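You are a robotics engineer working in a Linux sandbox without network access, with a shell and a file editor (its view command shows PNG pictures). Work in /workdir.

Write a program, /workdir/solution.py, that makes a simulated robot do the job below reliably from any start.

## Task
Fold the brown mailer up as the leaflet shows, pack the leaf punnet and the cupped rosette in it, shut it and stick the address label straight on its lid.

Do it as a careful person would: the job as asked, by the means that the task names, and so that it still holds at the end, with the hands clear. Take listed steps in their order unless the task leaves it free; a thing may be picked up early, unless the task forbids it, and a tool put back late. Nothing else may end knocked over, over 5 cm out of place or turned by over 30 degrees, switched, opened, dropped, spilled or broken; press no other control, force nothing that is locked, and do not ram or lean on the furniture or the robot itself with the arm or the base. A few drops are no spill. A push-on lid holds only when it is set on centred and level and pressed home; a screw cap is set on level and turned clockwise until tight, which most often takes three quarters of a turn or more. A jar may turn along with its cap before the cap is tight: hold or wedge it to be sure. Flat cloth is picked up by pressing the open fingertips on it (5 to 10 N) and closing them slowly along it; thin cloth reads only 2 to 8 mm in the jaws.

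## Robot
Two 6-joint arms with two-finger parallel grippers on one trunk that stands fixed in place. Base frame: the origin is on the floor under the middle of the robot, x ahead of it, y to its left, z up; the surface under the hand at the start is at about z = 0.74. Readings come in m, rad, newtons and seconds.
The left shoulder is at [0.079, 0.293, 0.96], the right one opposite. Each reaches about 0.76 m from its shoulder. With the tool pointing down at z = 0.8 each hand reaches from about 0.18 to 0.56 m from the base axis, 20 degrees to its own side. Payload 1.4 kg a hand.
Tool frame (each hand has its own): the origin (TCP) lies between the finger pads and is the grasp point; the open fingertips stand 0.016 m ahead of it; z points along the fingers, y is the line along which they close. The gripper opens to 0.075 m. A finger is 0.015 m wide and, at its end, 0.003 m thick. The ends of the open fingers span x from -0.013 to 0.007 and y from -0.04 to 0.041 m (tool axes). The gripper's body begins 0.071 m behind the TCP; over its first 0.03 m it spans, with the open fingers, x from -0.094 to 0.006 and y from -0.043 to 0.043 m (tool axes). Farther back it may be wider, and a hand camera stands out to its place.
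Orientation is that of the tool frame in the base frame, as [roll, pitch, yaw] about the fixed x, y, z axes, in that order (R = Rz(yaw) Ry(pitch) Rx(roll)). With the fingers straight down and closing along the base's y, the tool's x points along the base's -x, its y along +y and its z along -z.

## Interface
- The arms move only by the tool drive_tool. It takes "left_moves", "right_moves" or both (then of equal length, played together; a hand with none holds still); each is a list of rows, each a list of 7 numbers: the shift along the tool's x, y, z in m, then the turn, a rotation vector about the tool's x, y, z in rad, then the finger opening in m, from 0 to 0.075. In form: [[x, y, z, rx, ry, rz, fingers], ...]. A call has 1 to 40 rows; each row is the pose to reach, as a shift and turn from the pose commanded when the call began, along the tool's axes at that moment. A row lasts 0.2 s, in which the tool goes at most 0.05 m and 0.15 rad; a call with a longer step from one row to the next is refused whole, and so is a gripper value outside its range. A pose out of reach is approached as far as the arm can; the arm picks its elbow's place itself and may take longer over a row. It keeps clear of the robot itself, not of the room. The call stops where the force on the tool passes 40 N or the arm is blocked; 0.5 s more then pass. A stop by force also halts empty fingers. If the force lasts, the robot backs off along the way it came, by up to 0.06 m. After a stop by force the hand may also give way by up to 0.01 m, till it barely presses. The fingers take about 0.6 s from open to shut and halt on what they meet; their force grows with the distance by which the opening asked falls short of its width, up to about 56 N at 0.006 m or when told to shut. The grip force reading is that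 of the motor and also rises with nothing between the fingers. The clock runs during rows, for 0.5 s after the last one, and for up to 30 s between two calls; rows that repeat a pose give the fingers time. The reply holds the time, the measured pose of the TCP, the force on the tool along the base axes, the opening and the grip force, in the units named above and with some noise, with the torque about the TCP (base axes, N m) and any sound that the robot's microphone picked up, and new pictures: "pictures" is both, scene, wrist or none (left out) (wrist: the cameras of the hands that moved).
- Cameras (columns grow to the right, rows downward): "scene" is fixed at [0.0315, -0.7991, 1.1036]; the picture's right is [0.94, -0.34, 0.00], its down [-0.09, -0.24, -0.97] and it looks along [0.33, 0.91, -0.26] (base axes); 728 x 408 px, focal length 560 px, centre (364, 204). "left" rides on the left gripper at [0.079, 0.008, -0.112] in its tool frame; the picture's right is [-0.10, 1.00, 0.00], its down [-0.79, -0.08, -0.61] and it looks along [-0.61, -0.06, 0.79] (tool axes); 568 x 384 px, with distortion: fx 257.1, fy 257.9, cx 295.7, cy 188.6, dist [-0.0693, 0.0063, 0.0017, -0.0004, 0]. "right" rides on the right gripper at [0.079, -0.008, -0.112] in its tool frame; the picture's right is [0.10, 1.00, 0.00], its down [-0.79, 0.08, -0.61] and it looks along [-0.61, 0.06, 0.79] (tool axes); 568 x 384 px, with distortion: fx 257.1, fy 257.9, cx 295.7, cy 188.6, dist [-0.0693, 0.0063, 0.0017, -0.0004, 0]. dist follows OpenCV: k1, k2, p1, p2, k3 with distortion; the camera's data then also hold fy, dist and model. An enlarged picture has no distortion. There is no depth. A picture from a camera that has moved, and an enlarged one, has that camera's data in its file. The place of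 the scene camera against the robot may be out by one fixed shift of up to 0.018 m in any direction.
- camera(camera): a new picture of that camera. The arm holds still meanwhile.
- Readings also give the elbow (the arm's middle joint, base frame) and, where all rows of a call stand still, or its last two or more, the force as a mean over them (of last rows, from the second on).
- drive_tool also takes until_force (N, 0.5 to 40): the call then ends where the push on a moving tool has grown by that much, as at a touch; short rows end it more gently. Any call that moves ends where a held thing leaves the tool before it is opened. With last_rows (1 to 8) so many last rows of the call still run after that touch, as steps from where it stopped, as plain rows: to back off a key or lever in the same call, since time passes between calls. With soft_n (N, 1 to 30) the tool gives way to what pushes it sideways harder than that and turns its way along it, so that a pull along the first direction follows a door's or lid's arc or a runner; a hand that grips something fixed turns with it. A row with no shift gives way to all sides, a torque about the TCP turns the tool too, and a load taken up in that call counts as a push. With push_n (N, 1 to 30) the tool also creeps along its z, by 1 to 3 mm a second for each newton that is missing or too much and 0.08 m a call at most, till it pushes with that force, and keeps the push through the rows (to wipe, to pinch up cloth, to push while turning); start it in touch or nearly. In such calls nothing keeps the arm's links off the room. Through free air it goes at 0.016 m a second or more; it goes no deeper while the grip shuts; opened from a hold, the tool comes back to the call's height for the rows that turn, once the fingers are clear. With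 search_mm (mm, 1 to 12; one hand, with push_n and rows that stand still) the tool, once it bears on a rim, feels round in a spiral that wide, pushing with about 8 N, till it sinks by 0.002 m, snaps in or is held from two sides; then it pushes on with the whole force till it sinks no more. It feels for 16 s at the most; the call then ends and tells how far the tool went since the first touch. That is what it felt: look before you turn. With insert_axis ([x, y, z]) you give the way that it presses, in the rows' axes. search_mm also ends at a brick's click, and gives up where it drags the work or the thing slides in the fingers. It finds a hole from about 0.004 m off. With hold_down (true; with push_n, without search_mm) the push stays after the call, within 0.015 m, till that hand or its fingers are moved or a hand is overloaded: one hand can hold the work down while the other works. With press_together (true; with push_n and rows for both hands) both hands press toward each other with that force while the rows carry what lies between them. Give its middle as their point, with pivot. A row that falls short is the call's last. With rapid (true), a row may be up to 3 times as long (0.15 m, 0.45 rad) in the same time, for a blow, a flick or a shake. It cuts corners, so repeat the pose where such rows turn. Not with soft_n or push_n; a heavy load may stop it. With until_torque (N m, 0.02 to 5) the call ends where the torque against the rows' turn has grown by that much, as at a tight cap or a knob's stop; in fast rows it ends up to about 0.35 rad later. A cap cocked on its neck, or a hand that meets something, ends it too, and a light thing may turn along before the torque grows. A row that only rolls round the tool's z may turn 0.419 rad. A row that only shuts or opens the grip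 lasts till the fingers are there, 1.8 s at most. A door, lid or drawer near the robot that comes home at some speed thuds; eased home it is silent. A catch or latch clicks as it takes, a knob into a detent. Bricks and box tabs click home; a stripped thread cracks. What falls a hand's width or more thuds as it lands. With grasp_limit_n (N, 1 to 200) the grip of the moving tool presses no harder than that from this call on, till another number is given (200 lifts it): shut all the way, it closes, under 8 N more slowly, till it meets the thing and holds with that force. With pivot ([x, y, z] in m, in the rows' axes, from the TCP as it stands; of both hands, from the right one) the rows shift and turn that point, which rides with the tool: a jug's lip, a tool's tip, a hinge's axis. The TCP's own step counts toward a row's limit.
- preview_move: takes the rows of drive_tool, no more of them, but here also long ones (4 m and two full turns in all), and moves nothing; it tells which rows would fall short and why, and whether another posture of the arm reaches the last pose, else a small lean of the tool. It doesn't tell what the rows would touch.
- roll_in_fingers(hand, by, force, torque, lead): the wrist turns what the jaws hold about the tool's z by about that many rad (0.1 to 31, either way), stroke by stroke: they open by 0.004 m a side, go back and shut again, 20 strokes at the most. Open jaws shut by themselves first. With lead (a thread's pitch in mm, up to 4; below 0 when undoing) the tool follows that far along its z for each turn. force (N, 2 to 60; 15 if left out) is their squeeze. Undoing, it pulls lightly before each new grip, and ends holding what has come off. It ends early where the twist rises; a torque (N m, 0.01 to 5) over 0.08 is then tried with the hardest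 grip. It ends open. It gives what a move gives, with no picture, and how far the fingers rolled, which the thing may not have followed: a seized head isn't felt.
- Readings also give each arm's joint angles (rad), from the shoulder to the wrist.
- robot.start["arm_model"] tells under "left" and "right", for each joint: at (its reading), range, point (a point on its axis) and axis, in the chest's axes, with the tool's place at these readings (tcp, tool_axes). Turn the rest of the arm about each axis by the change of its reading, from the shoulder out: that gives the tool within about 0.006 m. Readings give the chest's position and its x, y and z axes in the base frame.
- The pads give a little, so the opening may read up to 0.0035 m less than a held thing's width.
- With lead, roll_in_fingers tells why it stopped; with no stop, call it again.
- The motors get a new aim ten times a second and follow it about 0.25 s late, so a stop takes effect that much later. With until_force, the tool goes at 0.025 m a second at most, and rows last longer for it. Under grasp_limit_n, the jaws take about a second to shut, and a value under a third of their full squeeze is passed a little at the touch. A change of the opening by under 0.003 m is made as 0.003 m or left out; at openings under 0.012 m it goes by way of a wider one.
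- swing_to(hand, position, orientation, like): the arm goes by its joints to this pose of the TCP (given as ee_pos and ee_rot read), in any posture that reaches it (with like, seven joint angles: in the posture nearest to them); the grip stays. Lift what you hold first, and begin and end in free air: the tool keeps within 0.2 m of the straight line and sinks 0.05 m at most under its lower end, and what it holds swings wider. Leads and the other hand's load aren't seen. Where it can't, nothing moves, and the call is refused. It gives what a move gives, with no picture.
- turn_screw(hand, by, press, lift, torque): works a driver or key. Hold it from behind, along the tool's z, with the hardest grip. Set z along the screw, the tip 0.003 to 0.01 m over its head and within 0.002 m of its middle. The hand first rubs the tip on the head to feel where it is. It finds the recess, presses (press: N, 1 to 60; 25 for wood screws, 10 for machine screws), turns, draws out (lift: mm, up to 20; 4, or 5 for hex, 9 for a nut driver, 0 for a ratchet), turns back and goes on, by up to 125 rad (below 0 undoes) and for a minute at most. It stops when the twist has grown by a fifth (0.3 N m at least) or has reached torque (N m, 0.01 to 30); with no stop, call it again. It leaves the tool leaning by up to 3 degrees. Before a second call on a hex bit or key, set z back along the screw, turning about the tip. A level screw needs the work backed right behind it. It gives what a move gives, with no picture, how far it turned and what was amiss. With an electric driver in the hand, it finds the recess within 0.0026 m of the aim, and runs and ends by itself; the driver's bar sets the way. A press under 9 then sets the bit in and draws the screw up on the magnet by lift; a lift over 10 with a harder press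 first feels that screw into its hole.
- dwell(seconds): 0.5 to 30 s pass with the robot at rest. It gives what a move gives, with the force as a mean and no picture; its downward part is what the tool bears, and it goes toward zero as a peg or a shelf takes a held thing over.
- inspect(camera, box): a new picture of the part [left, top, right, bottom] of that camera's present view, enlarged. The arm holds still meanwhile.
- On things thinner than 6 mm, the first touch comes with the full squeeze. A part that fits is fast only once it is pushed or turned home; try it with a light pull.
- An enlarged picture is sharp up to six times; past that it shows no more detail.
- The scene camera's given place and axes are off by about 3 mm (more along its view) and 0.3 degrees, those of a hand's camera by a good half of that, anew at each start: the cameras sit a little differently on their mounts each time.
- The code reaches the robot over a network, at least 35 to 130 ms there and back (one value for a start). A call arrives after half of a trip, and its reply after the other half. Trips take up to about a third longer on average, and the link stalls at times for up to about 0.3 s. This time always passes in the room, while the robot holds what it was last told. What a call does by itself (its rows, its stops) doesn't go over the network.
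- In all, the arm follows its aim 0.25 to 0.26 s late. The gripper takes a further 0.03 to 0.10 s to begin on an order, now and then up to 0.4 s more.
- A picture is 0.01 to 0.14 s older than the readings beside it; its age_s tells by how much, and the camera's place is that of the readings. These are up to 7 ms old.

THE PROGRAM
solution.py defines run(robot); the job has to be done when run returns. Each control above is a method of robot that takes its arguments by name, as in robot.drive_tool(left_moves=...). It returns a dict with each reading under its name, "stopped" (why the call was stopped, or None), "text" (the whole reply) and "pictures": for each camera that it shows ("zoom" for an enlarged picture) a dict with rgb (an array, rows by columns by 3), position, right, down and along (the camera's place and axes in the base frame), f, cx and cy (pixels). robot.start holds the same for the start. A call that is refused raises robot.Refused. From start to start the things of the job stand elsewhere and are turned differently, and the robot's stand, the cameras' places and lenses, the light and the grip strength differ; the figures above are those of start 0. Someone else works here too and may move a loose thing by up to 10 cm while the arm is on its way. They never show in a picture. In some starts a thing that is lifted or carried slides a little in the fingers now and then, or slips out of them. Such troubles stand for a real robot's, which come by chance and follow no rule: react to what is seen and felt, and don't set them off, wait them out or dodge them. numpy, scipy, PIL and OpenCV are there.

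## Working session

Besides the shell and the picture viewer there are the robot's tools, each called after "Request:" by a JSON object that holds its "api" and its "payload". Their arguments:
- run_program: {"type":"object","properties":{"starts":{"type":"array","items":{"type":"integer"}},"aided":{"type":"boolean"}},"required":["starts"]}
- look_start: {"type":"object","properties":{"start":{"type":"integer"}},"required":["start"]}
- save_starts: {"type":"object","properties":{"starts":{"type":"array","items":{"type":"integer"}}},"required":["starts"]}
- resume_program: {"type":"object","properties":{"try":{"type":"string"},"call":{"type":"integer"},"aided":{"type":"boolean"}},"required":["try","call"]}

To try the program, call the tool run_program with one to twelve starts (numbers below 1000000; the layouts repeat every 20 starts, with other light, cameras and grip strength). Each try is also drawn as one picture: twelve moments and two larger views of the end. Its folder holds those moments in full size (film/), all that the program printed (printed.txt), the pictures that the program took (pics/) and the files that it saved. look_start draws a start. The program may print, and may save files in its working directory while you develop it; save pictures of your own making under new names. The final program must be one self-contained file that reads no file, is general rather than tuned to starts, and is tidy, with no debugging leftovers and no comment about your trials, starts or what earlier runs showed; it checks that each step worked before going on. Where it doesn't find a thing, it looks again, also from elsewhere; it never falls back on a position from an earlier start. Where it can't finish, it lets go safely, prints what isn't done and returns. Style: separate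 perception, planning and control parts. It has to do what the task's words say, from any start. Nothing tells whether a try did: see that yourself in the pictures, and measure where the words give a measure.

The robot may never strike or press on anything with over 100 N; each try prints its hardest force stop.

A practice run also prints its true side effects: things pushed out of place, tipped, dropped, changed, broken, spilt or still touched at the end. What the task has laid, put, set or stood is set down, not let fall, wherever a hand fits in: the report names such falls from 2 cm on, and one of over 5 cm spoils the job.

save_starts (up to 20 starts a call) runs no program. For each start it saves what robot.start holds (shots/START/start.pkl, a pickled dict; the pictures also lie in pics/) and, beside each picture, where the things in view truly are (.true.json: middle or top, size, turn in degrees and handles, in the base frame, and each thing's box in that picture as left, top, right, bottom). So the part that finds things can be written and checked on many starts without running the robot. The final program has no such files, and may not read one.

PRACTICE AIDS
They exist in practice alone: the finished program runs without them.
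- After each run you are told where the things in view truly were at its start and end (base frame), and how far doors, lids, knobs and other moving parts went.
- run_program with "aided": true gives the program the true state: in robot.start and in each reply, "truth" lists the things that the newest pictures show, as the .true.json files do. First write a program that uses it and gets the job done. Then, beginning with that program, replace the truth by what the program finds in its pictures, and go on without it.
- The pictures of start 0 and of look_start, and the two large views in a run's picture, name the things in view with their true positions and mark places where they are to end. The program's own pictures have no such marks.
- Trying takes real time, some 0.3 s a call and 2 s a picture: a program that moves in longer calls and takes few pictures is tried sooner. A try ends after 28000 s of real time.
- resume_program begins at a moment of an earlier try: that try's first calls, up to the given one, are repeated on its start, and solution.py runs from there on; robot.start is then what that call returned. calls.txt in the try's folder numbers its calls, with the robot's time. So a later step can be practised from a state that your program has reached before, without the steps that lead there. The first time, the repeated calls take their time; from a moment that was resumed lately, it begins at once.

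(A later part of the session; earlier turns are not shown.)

```bash
cd /workdir/dev && cat ../src/h_goods.py | sed -n 5,45p; grep -n "^class Good" -B1 -A16 ../src/*.py | head -0
```

```text
# ======================================================================

class Good:
    """A thing to pack. It stands on the origin of its frame, and the jaws take it across its y axis (mm, N, degrees).

    It is set down with a slight tilt, which keeps the thick part of the outer finger off the side wall.
    """

    def __init__(self, size, symmetry, squeeze, place, tilt, grip, lean):
        self.size, self.squeeze = np.array(size) * MM, squeeze
        low_edge = self.size[1] / 2 * abs(np.sin(tilt * DEG))
        self.place = pose(rot_y(tilt * DEG) @ rot_z(np.pi / 2), [place * MM, 0, CARD / 2 + low_edge])
        self.grip = tip_pose(rot_y(-lean * DEG) @ DOWN, np.array(grip) * MM)
        self.turns = pose(rot_z(np.arange(symmetry) * 2 * np.pi / symmetry), np.zeros(3))


POISES = tip_pose(rot_y(np.array([5, -5, -15, -25]) * DEG) @ DOWN, 0.05 * Z)
GOODS = {"rosette": Good((48, 48, 23), 24, 3, -36, 12, (0, 0, 8), 34),
         "punnet": Good((85, 52, 17), 2, 4, 27, -10, (-2, 0, 5), 30)}


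def choose_poise(good, place, judge):
    """The good's frame, turned as suits the hand; a pose just above it that is as upright as the arm allows; their cost."""
    frames = place @ good.turns
    cost = np.array([judge.cost(frames @ poise, OPEN, {}) + 3 * k for k, poise in enumerate(POISES)])
    cost += sum(judge.cost(shift(height * Z) @ frames @ good.grip, OPEN, {}) for height in (0, 0.06))
    k, turn = np.unravel_index(cost.argmin(), cost.shape)
    return frames[turn], frames[turn] @ POISES[k], cost.min()


def set_in(mailer, good, packed=()):
    """The way of a good down into the box, to the right of those at the `packed` poses, and back out of the flap's way."""
    u = max([good.place[0, 3], *(min(T[0, 3] + 0.06, 0.04) for T in packed)])
    T = shift((u - good.place[0, 3]) * X) @ good.place @ good.grip
    return [Key(mailer, "base", apply(T, TIP) / MM + (0, v, w), opening=good.size[1] / MM, ways=T[:3, :3])
            for v, w in ((-45, 90), (0, 78), (0, 8), (7, 5), (7, -1))]
```

```bash
cd /workdir; wc -l src/*.py; ls dev | head -100; ls runs | tail -20
```

```text
   185 src/a_geom.py
   120 src/b_body.py
    97 src/b_box.py
    44 src/b_scene.py
    90 src/c_cam.py
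   197 src/d_flat.py
    95 src/d_things.py
   202 src/d_track.py
    65 src/e_plan.py
   279 src/e_stroke.py
   258 src/f_ctl.py
   273 src/g_folds.py
    41 src/h_goods.py
   154 src/i_lid.py
    47 src/j_label.py
   173 src/k_hands.py
   201 src/l_eye.py
   653 src/m_job.py
  3174 total
a.png
b.png
blank.png
build.py
c1.py
c2.py
c3.py
c4.py
c5.py
c6.py
c7.py
c8.py
c9.py
cal1.py
cal2.py
common.py
common2.py
ctl0.py
dry.sh
e1.py
e10.py
e11.py
e12.py
e13.py
e14.py
e15.py
e16.py
e17.py
e18.py
e19.py
e2.py
e20.py
e21.py
e22.py
e23.py
e24.py
e25.py
e26.py
e27.py
e28.py
e29.py
e3.py
e30.py
e31.py
e32.py
e33.py
e34.py
e35.py
e36.py
e37.py
e38.py
e39.py
e4.py
e40.py
e41.py
e42.py
e43.py
e44.py
e45.py
e46.py
e47.py
e48.py
e49.py
e5.py
e50.py
e51.py
e52.py
e53.py
e6.py
e7.py
e8.py
e9.py
ed.py
ed1.py
fake.py
flat.py
full.py
g1.py
gp.py
kin.py
lay.py
lg.py
lib.py
lib_old.py
logq.py
mont.py
off.py
ov.py
p0.pkz
p1.py
piv.py
pr.py
pv.py
q1.py
q10.py
q11.py
q12.py
q13.py
q14.py
q15.py
117_start52
117_start56
117_start58
118_start58
119_start58
120_start40
121_start40
122_start40
123_start60
123_start61
123_start62
123_start63
123_start64
123_start65
123_start66
123_start67
123_start68
123_start69
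123_start70
123_start71
```

```bash
cd /workdir; cat src/m_job.py
```

```text
# ======================================================================
# The job
# ======================================================================

def usual_site(x, yaw=-90):
    return level_pose(x, 0, TABLE_TOP + CARD / 2, yaw * DEG)


class Job:
    """The steps in their order. Each is repeated, from what the pictures then show, till it has worked."""

    def __init__(self, robot):
        self.rig, self.scene, self.spring = Rig(robot), Scene(), Spring()
        self.hands = Hands(self.rig, self.scene)
        self.eye = Eye(self.hands)
        self.holds, self.latched, self.site_cost, self.closer = {}, set(), -np.inf, "left"

    @property
    def mailer(self):
        return self.scene.mailer

    def stages(self):
        return {"finding the things": self.eye.survey, "raising the walls": self.raise_walls,
                "folding the sides": self.fold_sides, "packing": self.pack, "folding the wings": self.fold_wings,
                "shutting the lid": self.shut, "sticking the label on": self.label}

    def achieve(self, name, least, step):
        """Repeat a step till the crease rests at that angle or more."""
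        self.repeat(f"the {name} fold", lambda: self.mailer.degrees(name) >= least, step, family(name))

    def repeat(self, what, done, step, creases=(), tries=6):
        for _ in range(tries):
            if done():
                return
            try:
                step()
            except Trouble as trouble:
                print(f"{what}: {trouble}; looking again")
                self.recover(creases)
        if not done():
            raise Trouble(f"{what} did not work")

    def recover(self, creases):
        """Let go, but for a good hold of the front wall, and measure afresh; creases that were being folded may have sprung back."""
        def sprung():
            return [self.mailer.folded(**{name: share * self.mailer.degrees(name) for name in creases[:3]}) for share in (0.55, 0)]

        for hand in HANDS:
            if self.pinches(OTHER[hand]):
                with contextlib.suppress(Trouble):
                    self.hands.let_go(hand)
                    self.hands.press(OTHER[hand], HOLD_FORCE)
                    return self.track(hand, dict.fromkeys(creases, 25), 0.024, sprung())
        self.clear()
        self.seek(nearest_hand(self.mailer.pose), dict.fromkeys(creases, 25), sprung())
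        self.clear()

    def seek(self, hand, spreads=None, others=()):
        """Measure the mailer, which may have been moved."""
        turned = [self.mailer.placed(self.mailer.site() @ level_pose(0, 0, 0, by * DEG)) for by in (45, -45)]
        for reach, more in ((0.04, []), (0.12, []), (0.12, turned)):
            with contextlib.suppress(Trouble):
                return self.track(hand, spreads, reach, [*more, *others])
        raise Trouble("the mailer is lost")

    def track(self, hand, spreads=None, reach=0.016, others=(), **options):
        """Measure the mailer. A pinched wall and all that the latched sides hold are known to stand square."""
        square = [name for side in self.latched for name in (*side_parts(side), side + " front ear", side + " back ear", "front", "back")]
        square += ["front"] * ("front" in self.holds.values())
        self.scene.mailer, *others = (mailer.folded(**dict.fromkeys(square, 90)) for mailer in (self.mailer, *others))
        self.eye.track(hand, (spreads or {}) | dict.fromkeys(square, 0), reach, others, **options)

    def clear(self):
        """Let go with both hands and park them, as far as that can be done."""
        for hand in sorted(HANDS, key=self.holds.__contains__):
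            if self.rig[hand].tip()[2] < 0.99 or hand in self.holds:
                self.release(hand)
        for hand in HANDS * 2:
            with contextlib.suppress(Trouble):
                self.hands.park(hand)

    def release(self, hand):
        if self.holds.pop(hand, None) == "front" and not self.latched:
            self.scene.mailer = self.mailer.placed(self.mailer.pose @ shift(0.015 * Y)).folded(front=50)
        self.hands.let_go(hand)

    def release_all(self):
        for hand in list(self.holds):
            self.release(hand)

    # ------------------------------------------------------------------ holding the mailer, and moving it

    def team(self, hand, hold, *works, without=()):
        """The other hand's hold, which keeps out of the way of this hand's strokes, and those strokes."""
        strokes = [self.hands.plan(hand, keys, NO_ARM, without) for keys in works]
        staying = max(hold[::-1], key=lambda key: np.linalg.norm(key.push))
        staying.later_cost = staying.cost(self.hands.judge(OTHER[hand], swept(strokes), without))
        return [self.hands.plan(OTHER[hand], hold, NO_ARM, without), *strokes]

    def hold(self, stroke, panel, **options):
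        self.release_all()
        self.hands.make_way(stroke)
        self.hands.follow(stroke, **options)
        self.holds[stroke.hand] = panel

    def site_for(self, plan, usual):
        return choose_site(self.mailer, plan, usual, {hand: self.hands.judge(hand, NO_ARM) for hand in HANDS})

    def cost_of(self, strokes):
        return total_cost(strokes, self.hands.judge("left").things)

    def drag_for(self, plan, usual):
        """Drag the mailer to where the planned strokes are easy; tell which hand should work."""
        best, site, worker = min(((*self.site_for(partial(plan, hand), usual)[::-1], hand) for hand in HANDS), key=lambda found: found[0])
        for bother in (3, 8, 30, 60):
            here, hand = min((self.cost_of(plan(hand, self.mailer)), hand) for hand in HANDS)
            if here < min(best + bother, 100):
                return hand
            self.drag(site, worker)
        raise Trouble("the mailer could not be dragged to where there is room")

    def drag(self, site, onlooker):
        for stop in way_to(self.mailer, site, self.hands.judge(onlooker).things)[0]:
            self.hands.drag(stop)
            self.hands.park(OTHER[onlooker])
            self.track(onlooker, reach=0.024)

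    def pinches(self, hand):
        return self.holds.get(hand) == "front" and CARD / 3 < self.rig[hand].width < 1.6 * CARD

    def pinch_front(self, hand, later_cost):
        """Take the front wall in a way that will also suit later; if there is no room for that, first drag the blank out."""
        sprung = "front" in self.holds.values() and not self.latched
        self.release_all()
        if sprung:
            self.track(hand, {"front": 10}, 0.028)
        for dragged in (False, True):
            keys = take_front(self.mailer, hand)
            keys[-1].later_cost = later_cost
            stroke = self.hands.plan(hand, keys, NO_ARM)
            if dragged or stroke.cost < later_cost.min() + 30:
                break
            self.drag(self.site_for(lambda mailer, **options: [self.hands.plan(hand, take_front(mailer, hand), NO_ARM, **options)],
                                    usual_site(0.37))[0], hand)
        self.hold(stroke, "front")
        self.rig.pinch(hand)
        self.scene.mailer = self.mailer.placed(shift(self.rig[hand].lag() * [1, 1, 0]) @ self.mailer.pose)
        if not self.pinches(hand):
            raise Trouble("the front wall is not between the fingers")

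    def bring(self, hand, site, room=NO_ARM):
        """Take the mailer to the site by its front wall and hold it down there, clear of the other arm's room."""
        arm, judge, goal = self.rig[hand], self.hands.judge(hand, room), self.mailer.placed(site).folded(front=90)
        key = take_front(goal, hand)[-1]
        kept = judge.cost((site @ inv(self.mailer.site()) @ arm.tool())[None], key.span(), goal.boxes(), key.strain())[0]
        if self.holds.get(hand) != "front" or kept > key.cost(judge).min() + 10:
            self.pinch_front(hand, key.cost(judge))
        self.hands.park(OTHER[hand])
        self.hands.transport(hand, site)
        self.hands.press(hand, HOLD_FORCE)
        self.track(OTHER[hand], {"back": 4}, 0.02)
        if abs(apply(inv(self.mailer.poses()["front"]), arm.tip())[2]) > 0.008:
            self.release(hand)
            raise Trouble("the front wall has left the fingers")

    def overfold(self, hand, name, rest, keys_for, spreads):
        """Fold a crease so far that it should spring back to `rest`, and learn from where it does."""
        top = self.spring.top_for(name, rest)
        self.hands.do(hand, keys_for(top))
        self.scene.mailer = self.mailer.folded(**{name: rest})
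        self.track(hand, {name: 15} | spreads)
        self.spring.note(name, top, self.mailer.degrees(name))

    # ------------------------------------------------------------------ the front and back walls

    def raise_walls(self):
        self.achieve("back", 8, self.scoop)
        self.achieve("back", 20, self.lift_back)
        self.achieve("front", 35, self.sweep)
        self.achieve("back", 84, self.set_back)

    def plan_scoop(self, hand, mailer, **options):
        return self.team(hand, hold_down(mailer, "base", -25 * SIDE[hand], -12, 75), scoop_back(mailer, hand), **options)

    def plan_sweep(self, hand, mailer, **options):
        return self.team(hand, rock(mailer, OTHER[hand]), sweep_front(mailer, hand), **options)

    def plan_set_back(self, hand, mailer, **options):
        hold = hold_down(mailer, OTHER[hand] + " inner", -175 * SIDE[hand], 0, 60)
        return self.team(hand, hold, push_back(mailer, hand, self.spring.top_for("back", 92)), **options)

    def scoop(self):
        self.release_all()
        hand = self.drag_for(self.plan_scoop, usual_site(0.29))
        self.hold(self.plan_scoop(hand, self.mailer)[0], "base")
        self.track(hand, reach=0.008)
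        self.hands.do(hand, scoop_back(self.mailer, hand))
        self.track(hand, {"back": 12, "lid": 8, hand + " wing": 15})

    def lift_back(self):
        hand = self.hold_flat()
        self.hands.do(hand, push_back(self.mailer, hand, 65))
        self.track(hand, {"back": 12, "lid": 8, hand + " wing": 8})

    def sweep(self):
        def plan(hand, mailer, **options):
            return self.plan_sweep(hand, mailer, **options) + self.plan_set_back(hand, mailer.folded(front=50), **options)

        self.release_all()
        hand = self.drag_for(plan, usual_site(0.345))
        before = self.mailer
        try:
            self.hold(self.plan_sweep(hand, before)[0], "back")
            self.hands.do(hand, sweep_front(before, hand))
        finally:
            self.scene.mailer = self.mailer.folded(front=50)
            self.hold(self.plan_set_back(hand, before.folded(front=50))[0], "inner")
        self.track(hand, {"front": 25, "back": 12, "lid": 5})

    def hold_flat(self):
        """Have one hand press the blank down by a side flap; tell the other hand."""
        for holder, panel in self.holds.items():
            if panel == "inner" and self.plan_set_back(OTHER[holder], self.mailer)[1].cost < 50:
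                return OTHER[holder]
        self.release_all()
        hand = self.drag_for(self.plan_set_back, usual_site(0.31))
        self.hold(self.plan_set_back(hand, self.mailer)[0], "inner")
        return hand

    def set_back(self):
        hand = self.hold_flat()
        self.overfold(hand, "back", 92, partial(push_back, self.mailer, hand), dict.fromkeys(family("back")[1:], 10) | {"front": 5})

    # ------------------------------------------------------------------ the sides

    def fold_sides(self):
        def bother(side):
            return overhang(self.mailer, side) + sum(self.side_site(side, works)[1] for works in (ear_works, roll_works))

        self.release_all()
        for side in sorted(HANDS, key=bother):
            for wall in WALLS:
                self.achieve(f"{side} {wall} ear", EAR_LEAST, partial(self.set_ear, side, wall))
            self.achieve(side + " outer", FLAP_LEAST, partial(self.lift_flap, side))
            self.repeat(f"the {side} wall", lambda: side in self.latched, partial(self.roll, side), side_parts(side))

    def plan_side(self, side, works, mailer, **options):
        mailer = mailer.folded(front=90)
        return self.team(side, take_front(mailer, OTHER[side])[-1:], *works(mailer, side), **options)

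    def side_site(self, side, works):
        usual = usual_site(0.39 if works is roll_works else 0.37, -90 - 7 * SIDE[side])
        return self.site_for(partial(self.plan_side, side, works), usual)

    def hold_for(self, side, works):
        """Have the other hand hold the mailer down by its front wall, at a site that suits this side's works."""
        def cost():
            held = self.holds.get(OTHER[side]) == "front"
            return self.cost_of([self.hands.plan(side, keys) for keys in works(self.mailer, side)]) if held else np.inf

        if cost() < 12:
            return
        site, best = self.side_site(side, works)
        for bother in (6, 12, 30, 60):
            if cost() < min(best + bother, 100):
                return
            self.bring(OTHER[side], site, swept(self.plan_side(side, works, self.mailer.placed(site))[1:]))
        raise Trouble("the mailer could not be brought to where there is room")

    def set_ear(self, side, wall):
        if self.mailer.degrees("back") > 96:
            self.straighten_lid(side)
        self.hold_for(side, ear_works)
        self.overfold(side, f"{side} {wall} ear", 93, partial(fold_ear, self.mailer, side, wall), {"back": 5, "lid": 4})

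    def straighten_lid(self, hand):
        self.hold_for(hand, lid_works)
        self.hands.do(hand, push_lid_back(self.mailer, hand))
        self.track(hand, {"lid": 8, "back": 5})

    def lift_flap(self, side):
        """Tip the held mailer while a finger gets under its side flap, and fold that up."""
        self.hold_for(side, roll_works)
        hands, holder = self.hands, OTHER[side]
        stroke, low = hands.plan(side, raise_flap(self.mailer, side)), self.rig[holder].goal
        try:
            hands.lift(holder, 0.026)
            self.rig.settle(holder, 0.003, 2)
            self.scene.mailer = stroke.rows[0][1].mailer
            hands.follow(stroke, parts=slice(1))
        finally:
            self.rig[holder].bias = np.zeros(6)
            hands.move(holder, low)
            hands.press(holder, HOLD_FORCE)
        hands.follow(stroke, approach=False, parts=slice(1, None))
        self.track(side, {side + " outer": 12, "back": 5}, 0.024, [self.mailer.folded(**{side + " outer": 0})])

    def square_back(self, side):
        """Get the back wall upright, yet the lid out of the side flap's way."""
        if back_is_free(self.mailer):
            self.hands.do(side, nudge_back(self.mailer, side))
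            self.track(side, {"back": 4, "lid": 4, side + " wing": 4})
        if overhang(self.mailer, side) > 0 and not self.side_stands(side):
            self.straighten_lid(side)

    def roll(self, side):
        """Roll a side in, squeeze it and push its tab home, which clicks."""
< truncated lines 310-358 >
...eed=0.015, push=-force * Z)
        self.hands.press(side, 0)
        self.rig.grip(side, arm.width + 0.004, grasp_limit_n=200)
        self.hands.move(side, astride)

    # ------------------------------------------------------------------ the goods

    def plan_pick(self, name, box):
        place = self.scene.places[name]
        obstacles = self.scene.things(["board", name]) | box.boxes()
        return choose_poise(GOODS[name], place, Judge(self.rig[nearest_hand(place)], obstacles, NO_ARM))

    def plan_finish(self, held, closer, box, **options):
        """The strokes that pack, shut and label the box; `held` is how the label will lie in the hand."""
        plan, places = partial(self.hands.plan, other_arm=NO_ARM, **options), self.scene.places
        winged = box.folded(**{side + " wing": 92 for side in HANDS})
        tilted, shut = winged.folded(lid=LID_TILT), winged.folded(lid=90, tuck=90)
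        packing = {name: plan(nearest_hand(places[name]), set_in(box, good)) for name, good in GOODS.items() if name in places}
        for name, stroke in packing.items():
            stroke.cost += self.plan_pick(name, box)[2]
        return [*packing.values(), *(stroke for side in HANDS for stroke in self.plan_wing(side, side == closer, box, **options)),
                plan(closer, lower_lid(tilted, closer) + bend_tuck(tilted, closer)),
                *self.plan_flap(closer, winged.folded(lid=54, tuck=12), **options),
                *[plan(nearest_hand(places["label"]), lay_label(shut, held))] * 2]

    def place_box(self):
        """Stand the open box where the rest of the job is easy, and again if that has become much harder there.

        The site also settles which hand is to bend the lid's flap.
        """
        plans = {hand: partial(self.plan_finish, self.label_grip()[1], hand) for hand in HANDS}
        if self.cost_of(plans[self.closer](self.mailer)) > self.site_cost + 30:
            found = {hand: self.site_for(plan, usual_site(0.385, -90 + 8 * SIDE[hand])) for hand, plan in plans.items()}
            self.closer = min(HANDS, key=lambda hand: found[hand][1])
            site, self.site_cost = found[self.closer]
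            self.repeat("placing the box", lambda: apart(site[None], self.mailer.site())[0] < 0.5,
                        lambda: self.bring(next(iter(self.holds), "left"), site))
            self.clear()

    def pack(self):
        self.repeat("standing the lid upright", lambda: self.mailer.degrees("lid") < 4,
                    lambda: self.straighten_lid(OTHER[next(iter(self.holds), "left")]), ["lid"])
        self.place_box()
        for name in GOODS:
            self.repeat(f"packing the {name}", lambda: name in self.scene.packed, partial(self.put_in, name))

    def put_in(self, name):
        """Find a good, and set it into the box unless it is there."""
        places = self.scene.places
        hand = self.eye.find(name)
        if not self.scene.in_box(places[name]):
            self.hands.park(OTHER[hand])
            self.seek(hand)
            self.place_box()
            grasp = self.pick(hand, name)
            try:
                self.set_down(hand, name)
            except Trouble:
                self.put_back(hand, name, grasp)
                raise
            self.seek(hand)
            self.eye.find(name)
        if self.scene.in_box(places[name]):
            self.scene.packed[name] = inv(self.mailer.pose) @ places.pop(name)

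    def has(self, hand, name):
        return abs(self.rig[hand].width - GOODS[name].size[1]) < 0.008

    def pick(self, hand, name):
        """Take a good gently and lift it, after a last look from just above it; tell the pose of the grasp."""
        good, hands, places = GOODS[name], self.hands, self.scene.places
        frame, poise, _ = self.plan_pick(name, self.mailer)
        hands.go(hand, poise, OPEN)
        seen = self.eye.examine(hand, name, places[name], 0.012)
        if seen is None:
            raise Trouble(f"the {name} is no longer there")
        places[name] = seen
        grasp = max(seen @ good.turns, key=lambda T: np.trace(T.T @ frame)) @ good.grip
        for height in (0.035, 0):
            hands.move(hand, shift(height * Z) @ grasp)
            self.rig.settle(hand)
        self.rig.grip(hand, 0, rows=10, grasp_limit_n=good.squeeze)
        if not self.has(hand, name):
            raise Trouble(f"the {name} is not in the jaws")
        hands.move(hand, shift(0.06 * Z) @ grasp, carrying=True)
        return grasp

    def set_down(self, hand, name):
        def way():
            return [key.poses()[0] for key in set_in(self.mailer, GOODS[name], self.scene.packed.values())]

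        hands = self.hands
        hands.go(hand, way()[0], settle=False)
        self.track(hand, reach=0.028, bearings=[None])
        before, above, near, behind, down = way()
        for T, speed in ((above, 0.04), (near, 0.03)):
            if not self.has(hand, name):
                raise Trouble(f"the {name} has slipped")
            hands.move(hand, T, speed=speed, carrying=True)
            if np.linalg.norm(self.rig[hand].lag()) > 0.012:
                hands.move(hand, above, carrying=True)
                raise Trouble(f"the {name} does not go into the box")
            self.rig.settle(hand)
        self.scene.places[name] = down @ inv(GOODS[name].grip)
        hands.move(hand, behind, down, speed=0.015, carrying=True)
        self.leave(hand, above, before)

    def put_back(self, hand, name, grasp):
        if self.has(hand, name) and self.rig[hand].opening == 0:
            self.hands.go(hand, shift(0.045 * Z) @ grasp)
            self.hands.move(hand, grasp, speed=0.03)
            self.scene.places[name] = grasp @ inv(GOODS[name].grip)
            self.leave(hand, shift(0.06 * Z) @ grasp)

    def leave(self, hand, *way):
        """Loosen the jaws round a good, take them away and open them."""
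        self.rig.grip(hand, self.rig[hand].width + 0.006)
        self.hands.move(hand, *way)
        self.rig.grip(hand, OPEN, grasp_limit_n=200)

    # ------------------------------------------------------------------ the lid

    def fold_wings(self):
        self.seek("left", {"lid": 5})
        for side in (OTHER[self.closer], self.closer):
            self.achieve(side + " wing", 86, partial(self.set_wing, side))

    def plan_wing(self, side, tilting, mailer, **options):
        return self.team(side, take_lid(mailer, OTHER[side], tilting), fold_wing(mailer, side, 148), **options)

    def hold_lid(self, hand):
        if self.holds.get(hand) != "lid":
            other = OTHER[hand]
            if self.mailer.degrees("lid") < 10:
                self.place_box()
            self.hold(self.plan_wing(other, other == self.closer, self.mailer)[0], "lid", parts=slice(-1))
            self.track(other, {"lid": 5})

    def set_wing(self, side):
        self.hold_lid(OTHER[side])
        self.overfold(side, side + " wing", 93, partial(fold_wing, self.mailer, side), {"lid": 5})

    def shut(self):
        self.repeat("shutting the lid", lambda: self.mailer.degrees("lid") >= LID_SHUT, self.advance_lid, ["lid", "tuck"], 9)
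        self.clear()

    def advance_lid(self):
        lid, tuck = self.mailer.degrees("lid"), self.mailer.degrees("tuck")
        if tuck < 8 or lid < 30:
            self.bend_flap()
        elif lid + tuck < 160:
            self.tuck_flap()
        else:
            self.clear()
            hand = nearest_hand(self.mailer.pose)
            self.press_home(self.hands.plan(hand, press_lid(self.mailer, hand, 16)), 0)

    def press_home(self, stroke, part):
        """Press the lid, from that part of the stroke on. Among the rim's edges its last degrees are better felt than seen."""
        self.hands.follow(stroke, approach=not part, parts=slice(part, -1))
        felt = 90 - max(self.rig[stroke.hand].lag()[2], 0) / 0.07 / DEG
        self.hands.follow(stroke, approach=False, parts=slice(-1, None))
        self.track(stroke.hand, {"lid": 6, "tuck": 0}, 0.028, others=[self.mailer.folded(lid=54, tuck=62)])
        if self.mailer.degrees("lid") > 78:
            self.scene.mailer = self.mailer.folded(lid=felt, tuck=180 - felt)
            if felt < LID_SHUT:
                self.knock(stroke.hand)

    def knock(self, hand):
        """Knock lightly on the back wall, so that a good which has slid under the flap slides back."""
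        stroke = self.hands.plan(hand, run_up(self.mailer))
        self.hands.follow(stroke, parts=slice(1))
        start = self.rig[hand].goal
        self.hands.play({hand: [shift(-by * self.mailer.pose[:3, 1]) @ start for by in (0.045, 0.09, 0.09)]})
        self.scene.mailer = self.mailer.placed(self.mailer.pose @ shift(-0.03 * Y))
        self.hands.move(hand, start, stroke.rows[0][0], speed=0.08)
        self.track(hand, reach=0.028)

    def bend_flap(self):
        hands, hand, holder = self.hands, self.closer, OTHER[self.closer]
        self.hold_lid(holder)
        hands.park(hand)
        hands.carry(holder, "lid", self.mailer.folded(lid=LID_TILT), down=4)
        self.track(hand, {"lid": 6, "tuck": 5})
        keys = lower_lid(self.mailer, hand)[:3]
        hands.do(hand, keys)
        self.release(holder)
        self.track(holder, {"lid": 5})
        hands.park(holder)
        if abs(apply(inv(self.mailer.poses()["lid"]), self.rig[hand].tip()) - keys[-1].point).max() > 0.015:
            raise Trouble("the lid has got away from the finger")
        hands.do(hand, lower_lid(self.mailer, hand)[3:] + bend_tuck(self.mailer, hand), onward=True)
        self.track(hand, {"lid": 12, "tuck": 14})

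    def plan_flap(self, hand, mailer, **options):
        return self.team(hand, back_box(mailer.folded(lid=36, tuck=110), OTHER[hand]), tuck_in(mailer, hand), **options)

    def tuck_flap(self):
        """One finger guides the flap into the box, while the other hand backs the box and then presses the lid."""
        hands, before = self.hands, self.mailer
        hand = min(HANDS, key=lambda hand: self.cost_of(self.plan_flap(hand, before)))
        backer, arm = OTHER[hand], self.rig[hand]
        self.hold(self.plan_flap(hand, before)[0], "back")
        self.scene.mailer = before
        stroke, along = hands.plan(hand, tuck_in(before, hand)), before.pose[:3, 1]
        hands.follow(stroke, parts=slice(-1))
        inside, key = stroke.rows[-1]
        hands.move(hand, inside, speed=0.02)
        hands.play({each: [self.rig[each].goal] * 4 for each in HANDS}, None, dict.fromkeys(HANDS, np.zeros(3)))
        self.holds = {hand: "tuck"}
        self.scene.mailer = key.mailer.placed(shift(along * (along @ arm.lag())) @ before.pose)
        hands.move(backer, shift(0.02 * along + 0.01 * Z) @ self.rig[backer].goal)
        pressing = hands.plan(backer, press_lid(self.mailer, backer, 14))
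        hands.follow(pressing, parts=slice(1))
        hands.move(hand, arm.goal @ shift(-0.075 * Z))
        self.holds = {}
        hands.park(hand)
        self.press_home(pressing, 1)

    # ------------------------------------------------------------------ the label

    def label(self):
        self.repeat("the label", lambda: "label" not in self.scene.places, self.stick_label)
        self.seek("right", {"lid": 6})
        self.scene.mailer = self.mailer.folded(lid=min(self.mailer.degrees("lid"), LID_SHUT - 1))
        self.shut()
        wanted = self.mailer.pose @ shift(np.array([LABEL_PLACE, 0, LID_TOP]) * MM)
        seen = self.eye.examine(self.eye.free_hand(wanted), "loose label", wanted, 0.025, [Z, (-0.4, 0, 1)], 30 * DEG)
        if seen is None or abs(yaw_of(inv(wanted) @ seen)) > 8 * DEG:
            raise Trouble("the label does not lie straight on the lid")
        self.clear()

    def label_grip(self, box=None):
        """How best to take the label for a box, or for one at a usual site."""
        label = self.scene.places["label"]
        boxes = [box] if box else [self.mailer.placed(usual_site(0.39, yaw)) for yaw in (-100, -90, -80)]
        return choose_label_grip(label, boxes, self.hands.judge(nearest_hand(label), NO_ARM, ["label", "feeder"]))

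    def stick_label(self):
        hand = self.eye.find("label")
        _, held, least = self.label_grip()
        if self.label_grip(self.mailer)[2] > least + 25:
            self.drag_for(lambda _, box, **options: [self.hands.plan(hand, lay_label(box, held), NO_ARM, **options)], usual_site(0.4))
        self.hands.park(OTHER[hand])
        held = self.peel(hand)
        self.hands.go(hand, self.hands.plan(hand, lay_label(self.mailer, held)).rows[0][0])
        self.seek(OTHER[hand])
        tool, bearings = self.rig[hand].tool(), [(-0.2, SIDE[hand] * y, 1) for y in (0.3, 0, 0.7)]
        seen = self.eye.examine(OTHER[hand], "loose label", tool @ held, 0.012, bearings, 25 * DEG)
        if seen is None:
            raise Trouble("the label is not in the jaws")
        self.hands.park(OTHER[hand])
        self.scene.places["feeder"] = self.scene.places.pop("label")
        self.lay(hand, inv(tool) @ seen)
        self.clear()

    def peel(self, hand):
        """Pinch the label's free end and peel it off its feeder; tell how it lies in the hand."""
        label, hands = self.scene.places["label"], self.hands
        grip, held, cost = self.label_grip(self.mailer)
        if cost > 100:
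            raise Trouble("the label cannot be brought to the lid")
        hands.go(hand, grip @ shift(-0.05 * Z), 0.04)
        for T in (grip @ shift(-0.02 * Z), grip):
            hands.move(hand, T)
            self.rig.settle(hand)
        self.rig.grip(hand, 0, rows=6)
        ways = np.array([(0, 3, 15), (0, 12, 30), (0, 25, 50), (0, 25, 100)]) * MM
        hands.move(hand, *shift(ways @ label[:3, :3].T) @ grip, speed=0.03)
        return held

    def lay(self, hand, held):
        """Roll the label on, pin it with the other hand, slide the finger out from under it and dab it down."""
        hands, other, mailer = self.hands, OTHER[hand], self.mailer
        hands.do(hand, lay_label(mailer, held))
        pin = dab(mailer, 0, 22, 6)
        hands.do(other, [Key(mailer, "base", (15, 25, 100)), *pin[:4]])
        T = self.rig[hand].goal
        opened = [T @ shift(np.sign(T[2, 1]) * width / 2 * Y) for width in (0.004, 0.008, 0.012, 0.012, 0.012)]
        hands.play({hand: opened}, {hand: [0.004, 0.008, 0.012]})
        ways = np.array([(0, -35, 4), (30 * SIDE[hand], -40, 20), (120 * SIDE[hand], -40, 60)]) * MM
        hands.move(hand, *shift(ways @ mailer.pose[:3, :3].T) @ opened[-1], speed=0.025)
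        hands.park(hand)
        hands.do(other, pin[4:] + [key for v in (8, -6, -18, -30, 31) for key in dab(mailer, 0, v, 6)], onward=True)


def run(robot):
    job = Job(robot)
    stages = job.stages()
    try:
        for name, stage in list(stages.items()):
            stage()
            del stages[name]
    except (Trouble, robot.Refused) as trouble:
        print(f"Giving up: {trouble}. Not done: {', '.join(stages)}.")
        job.clear()
```

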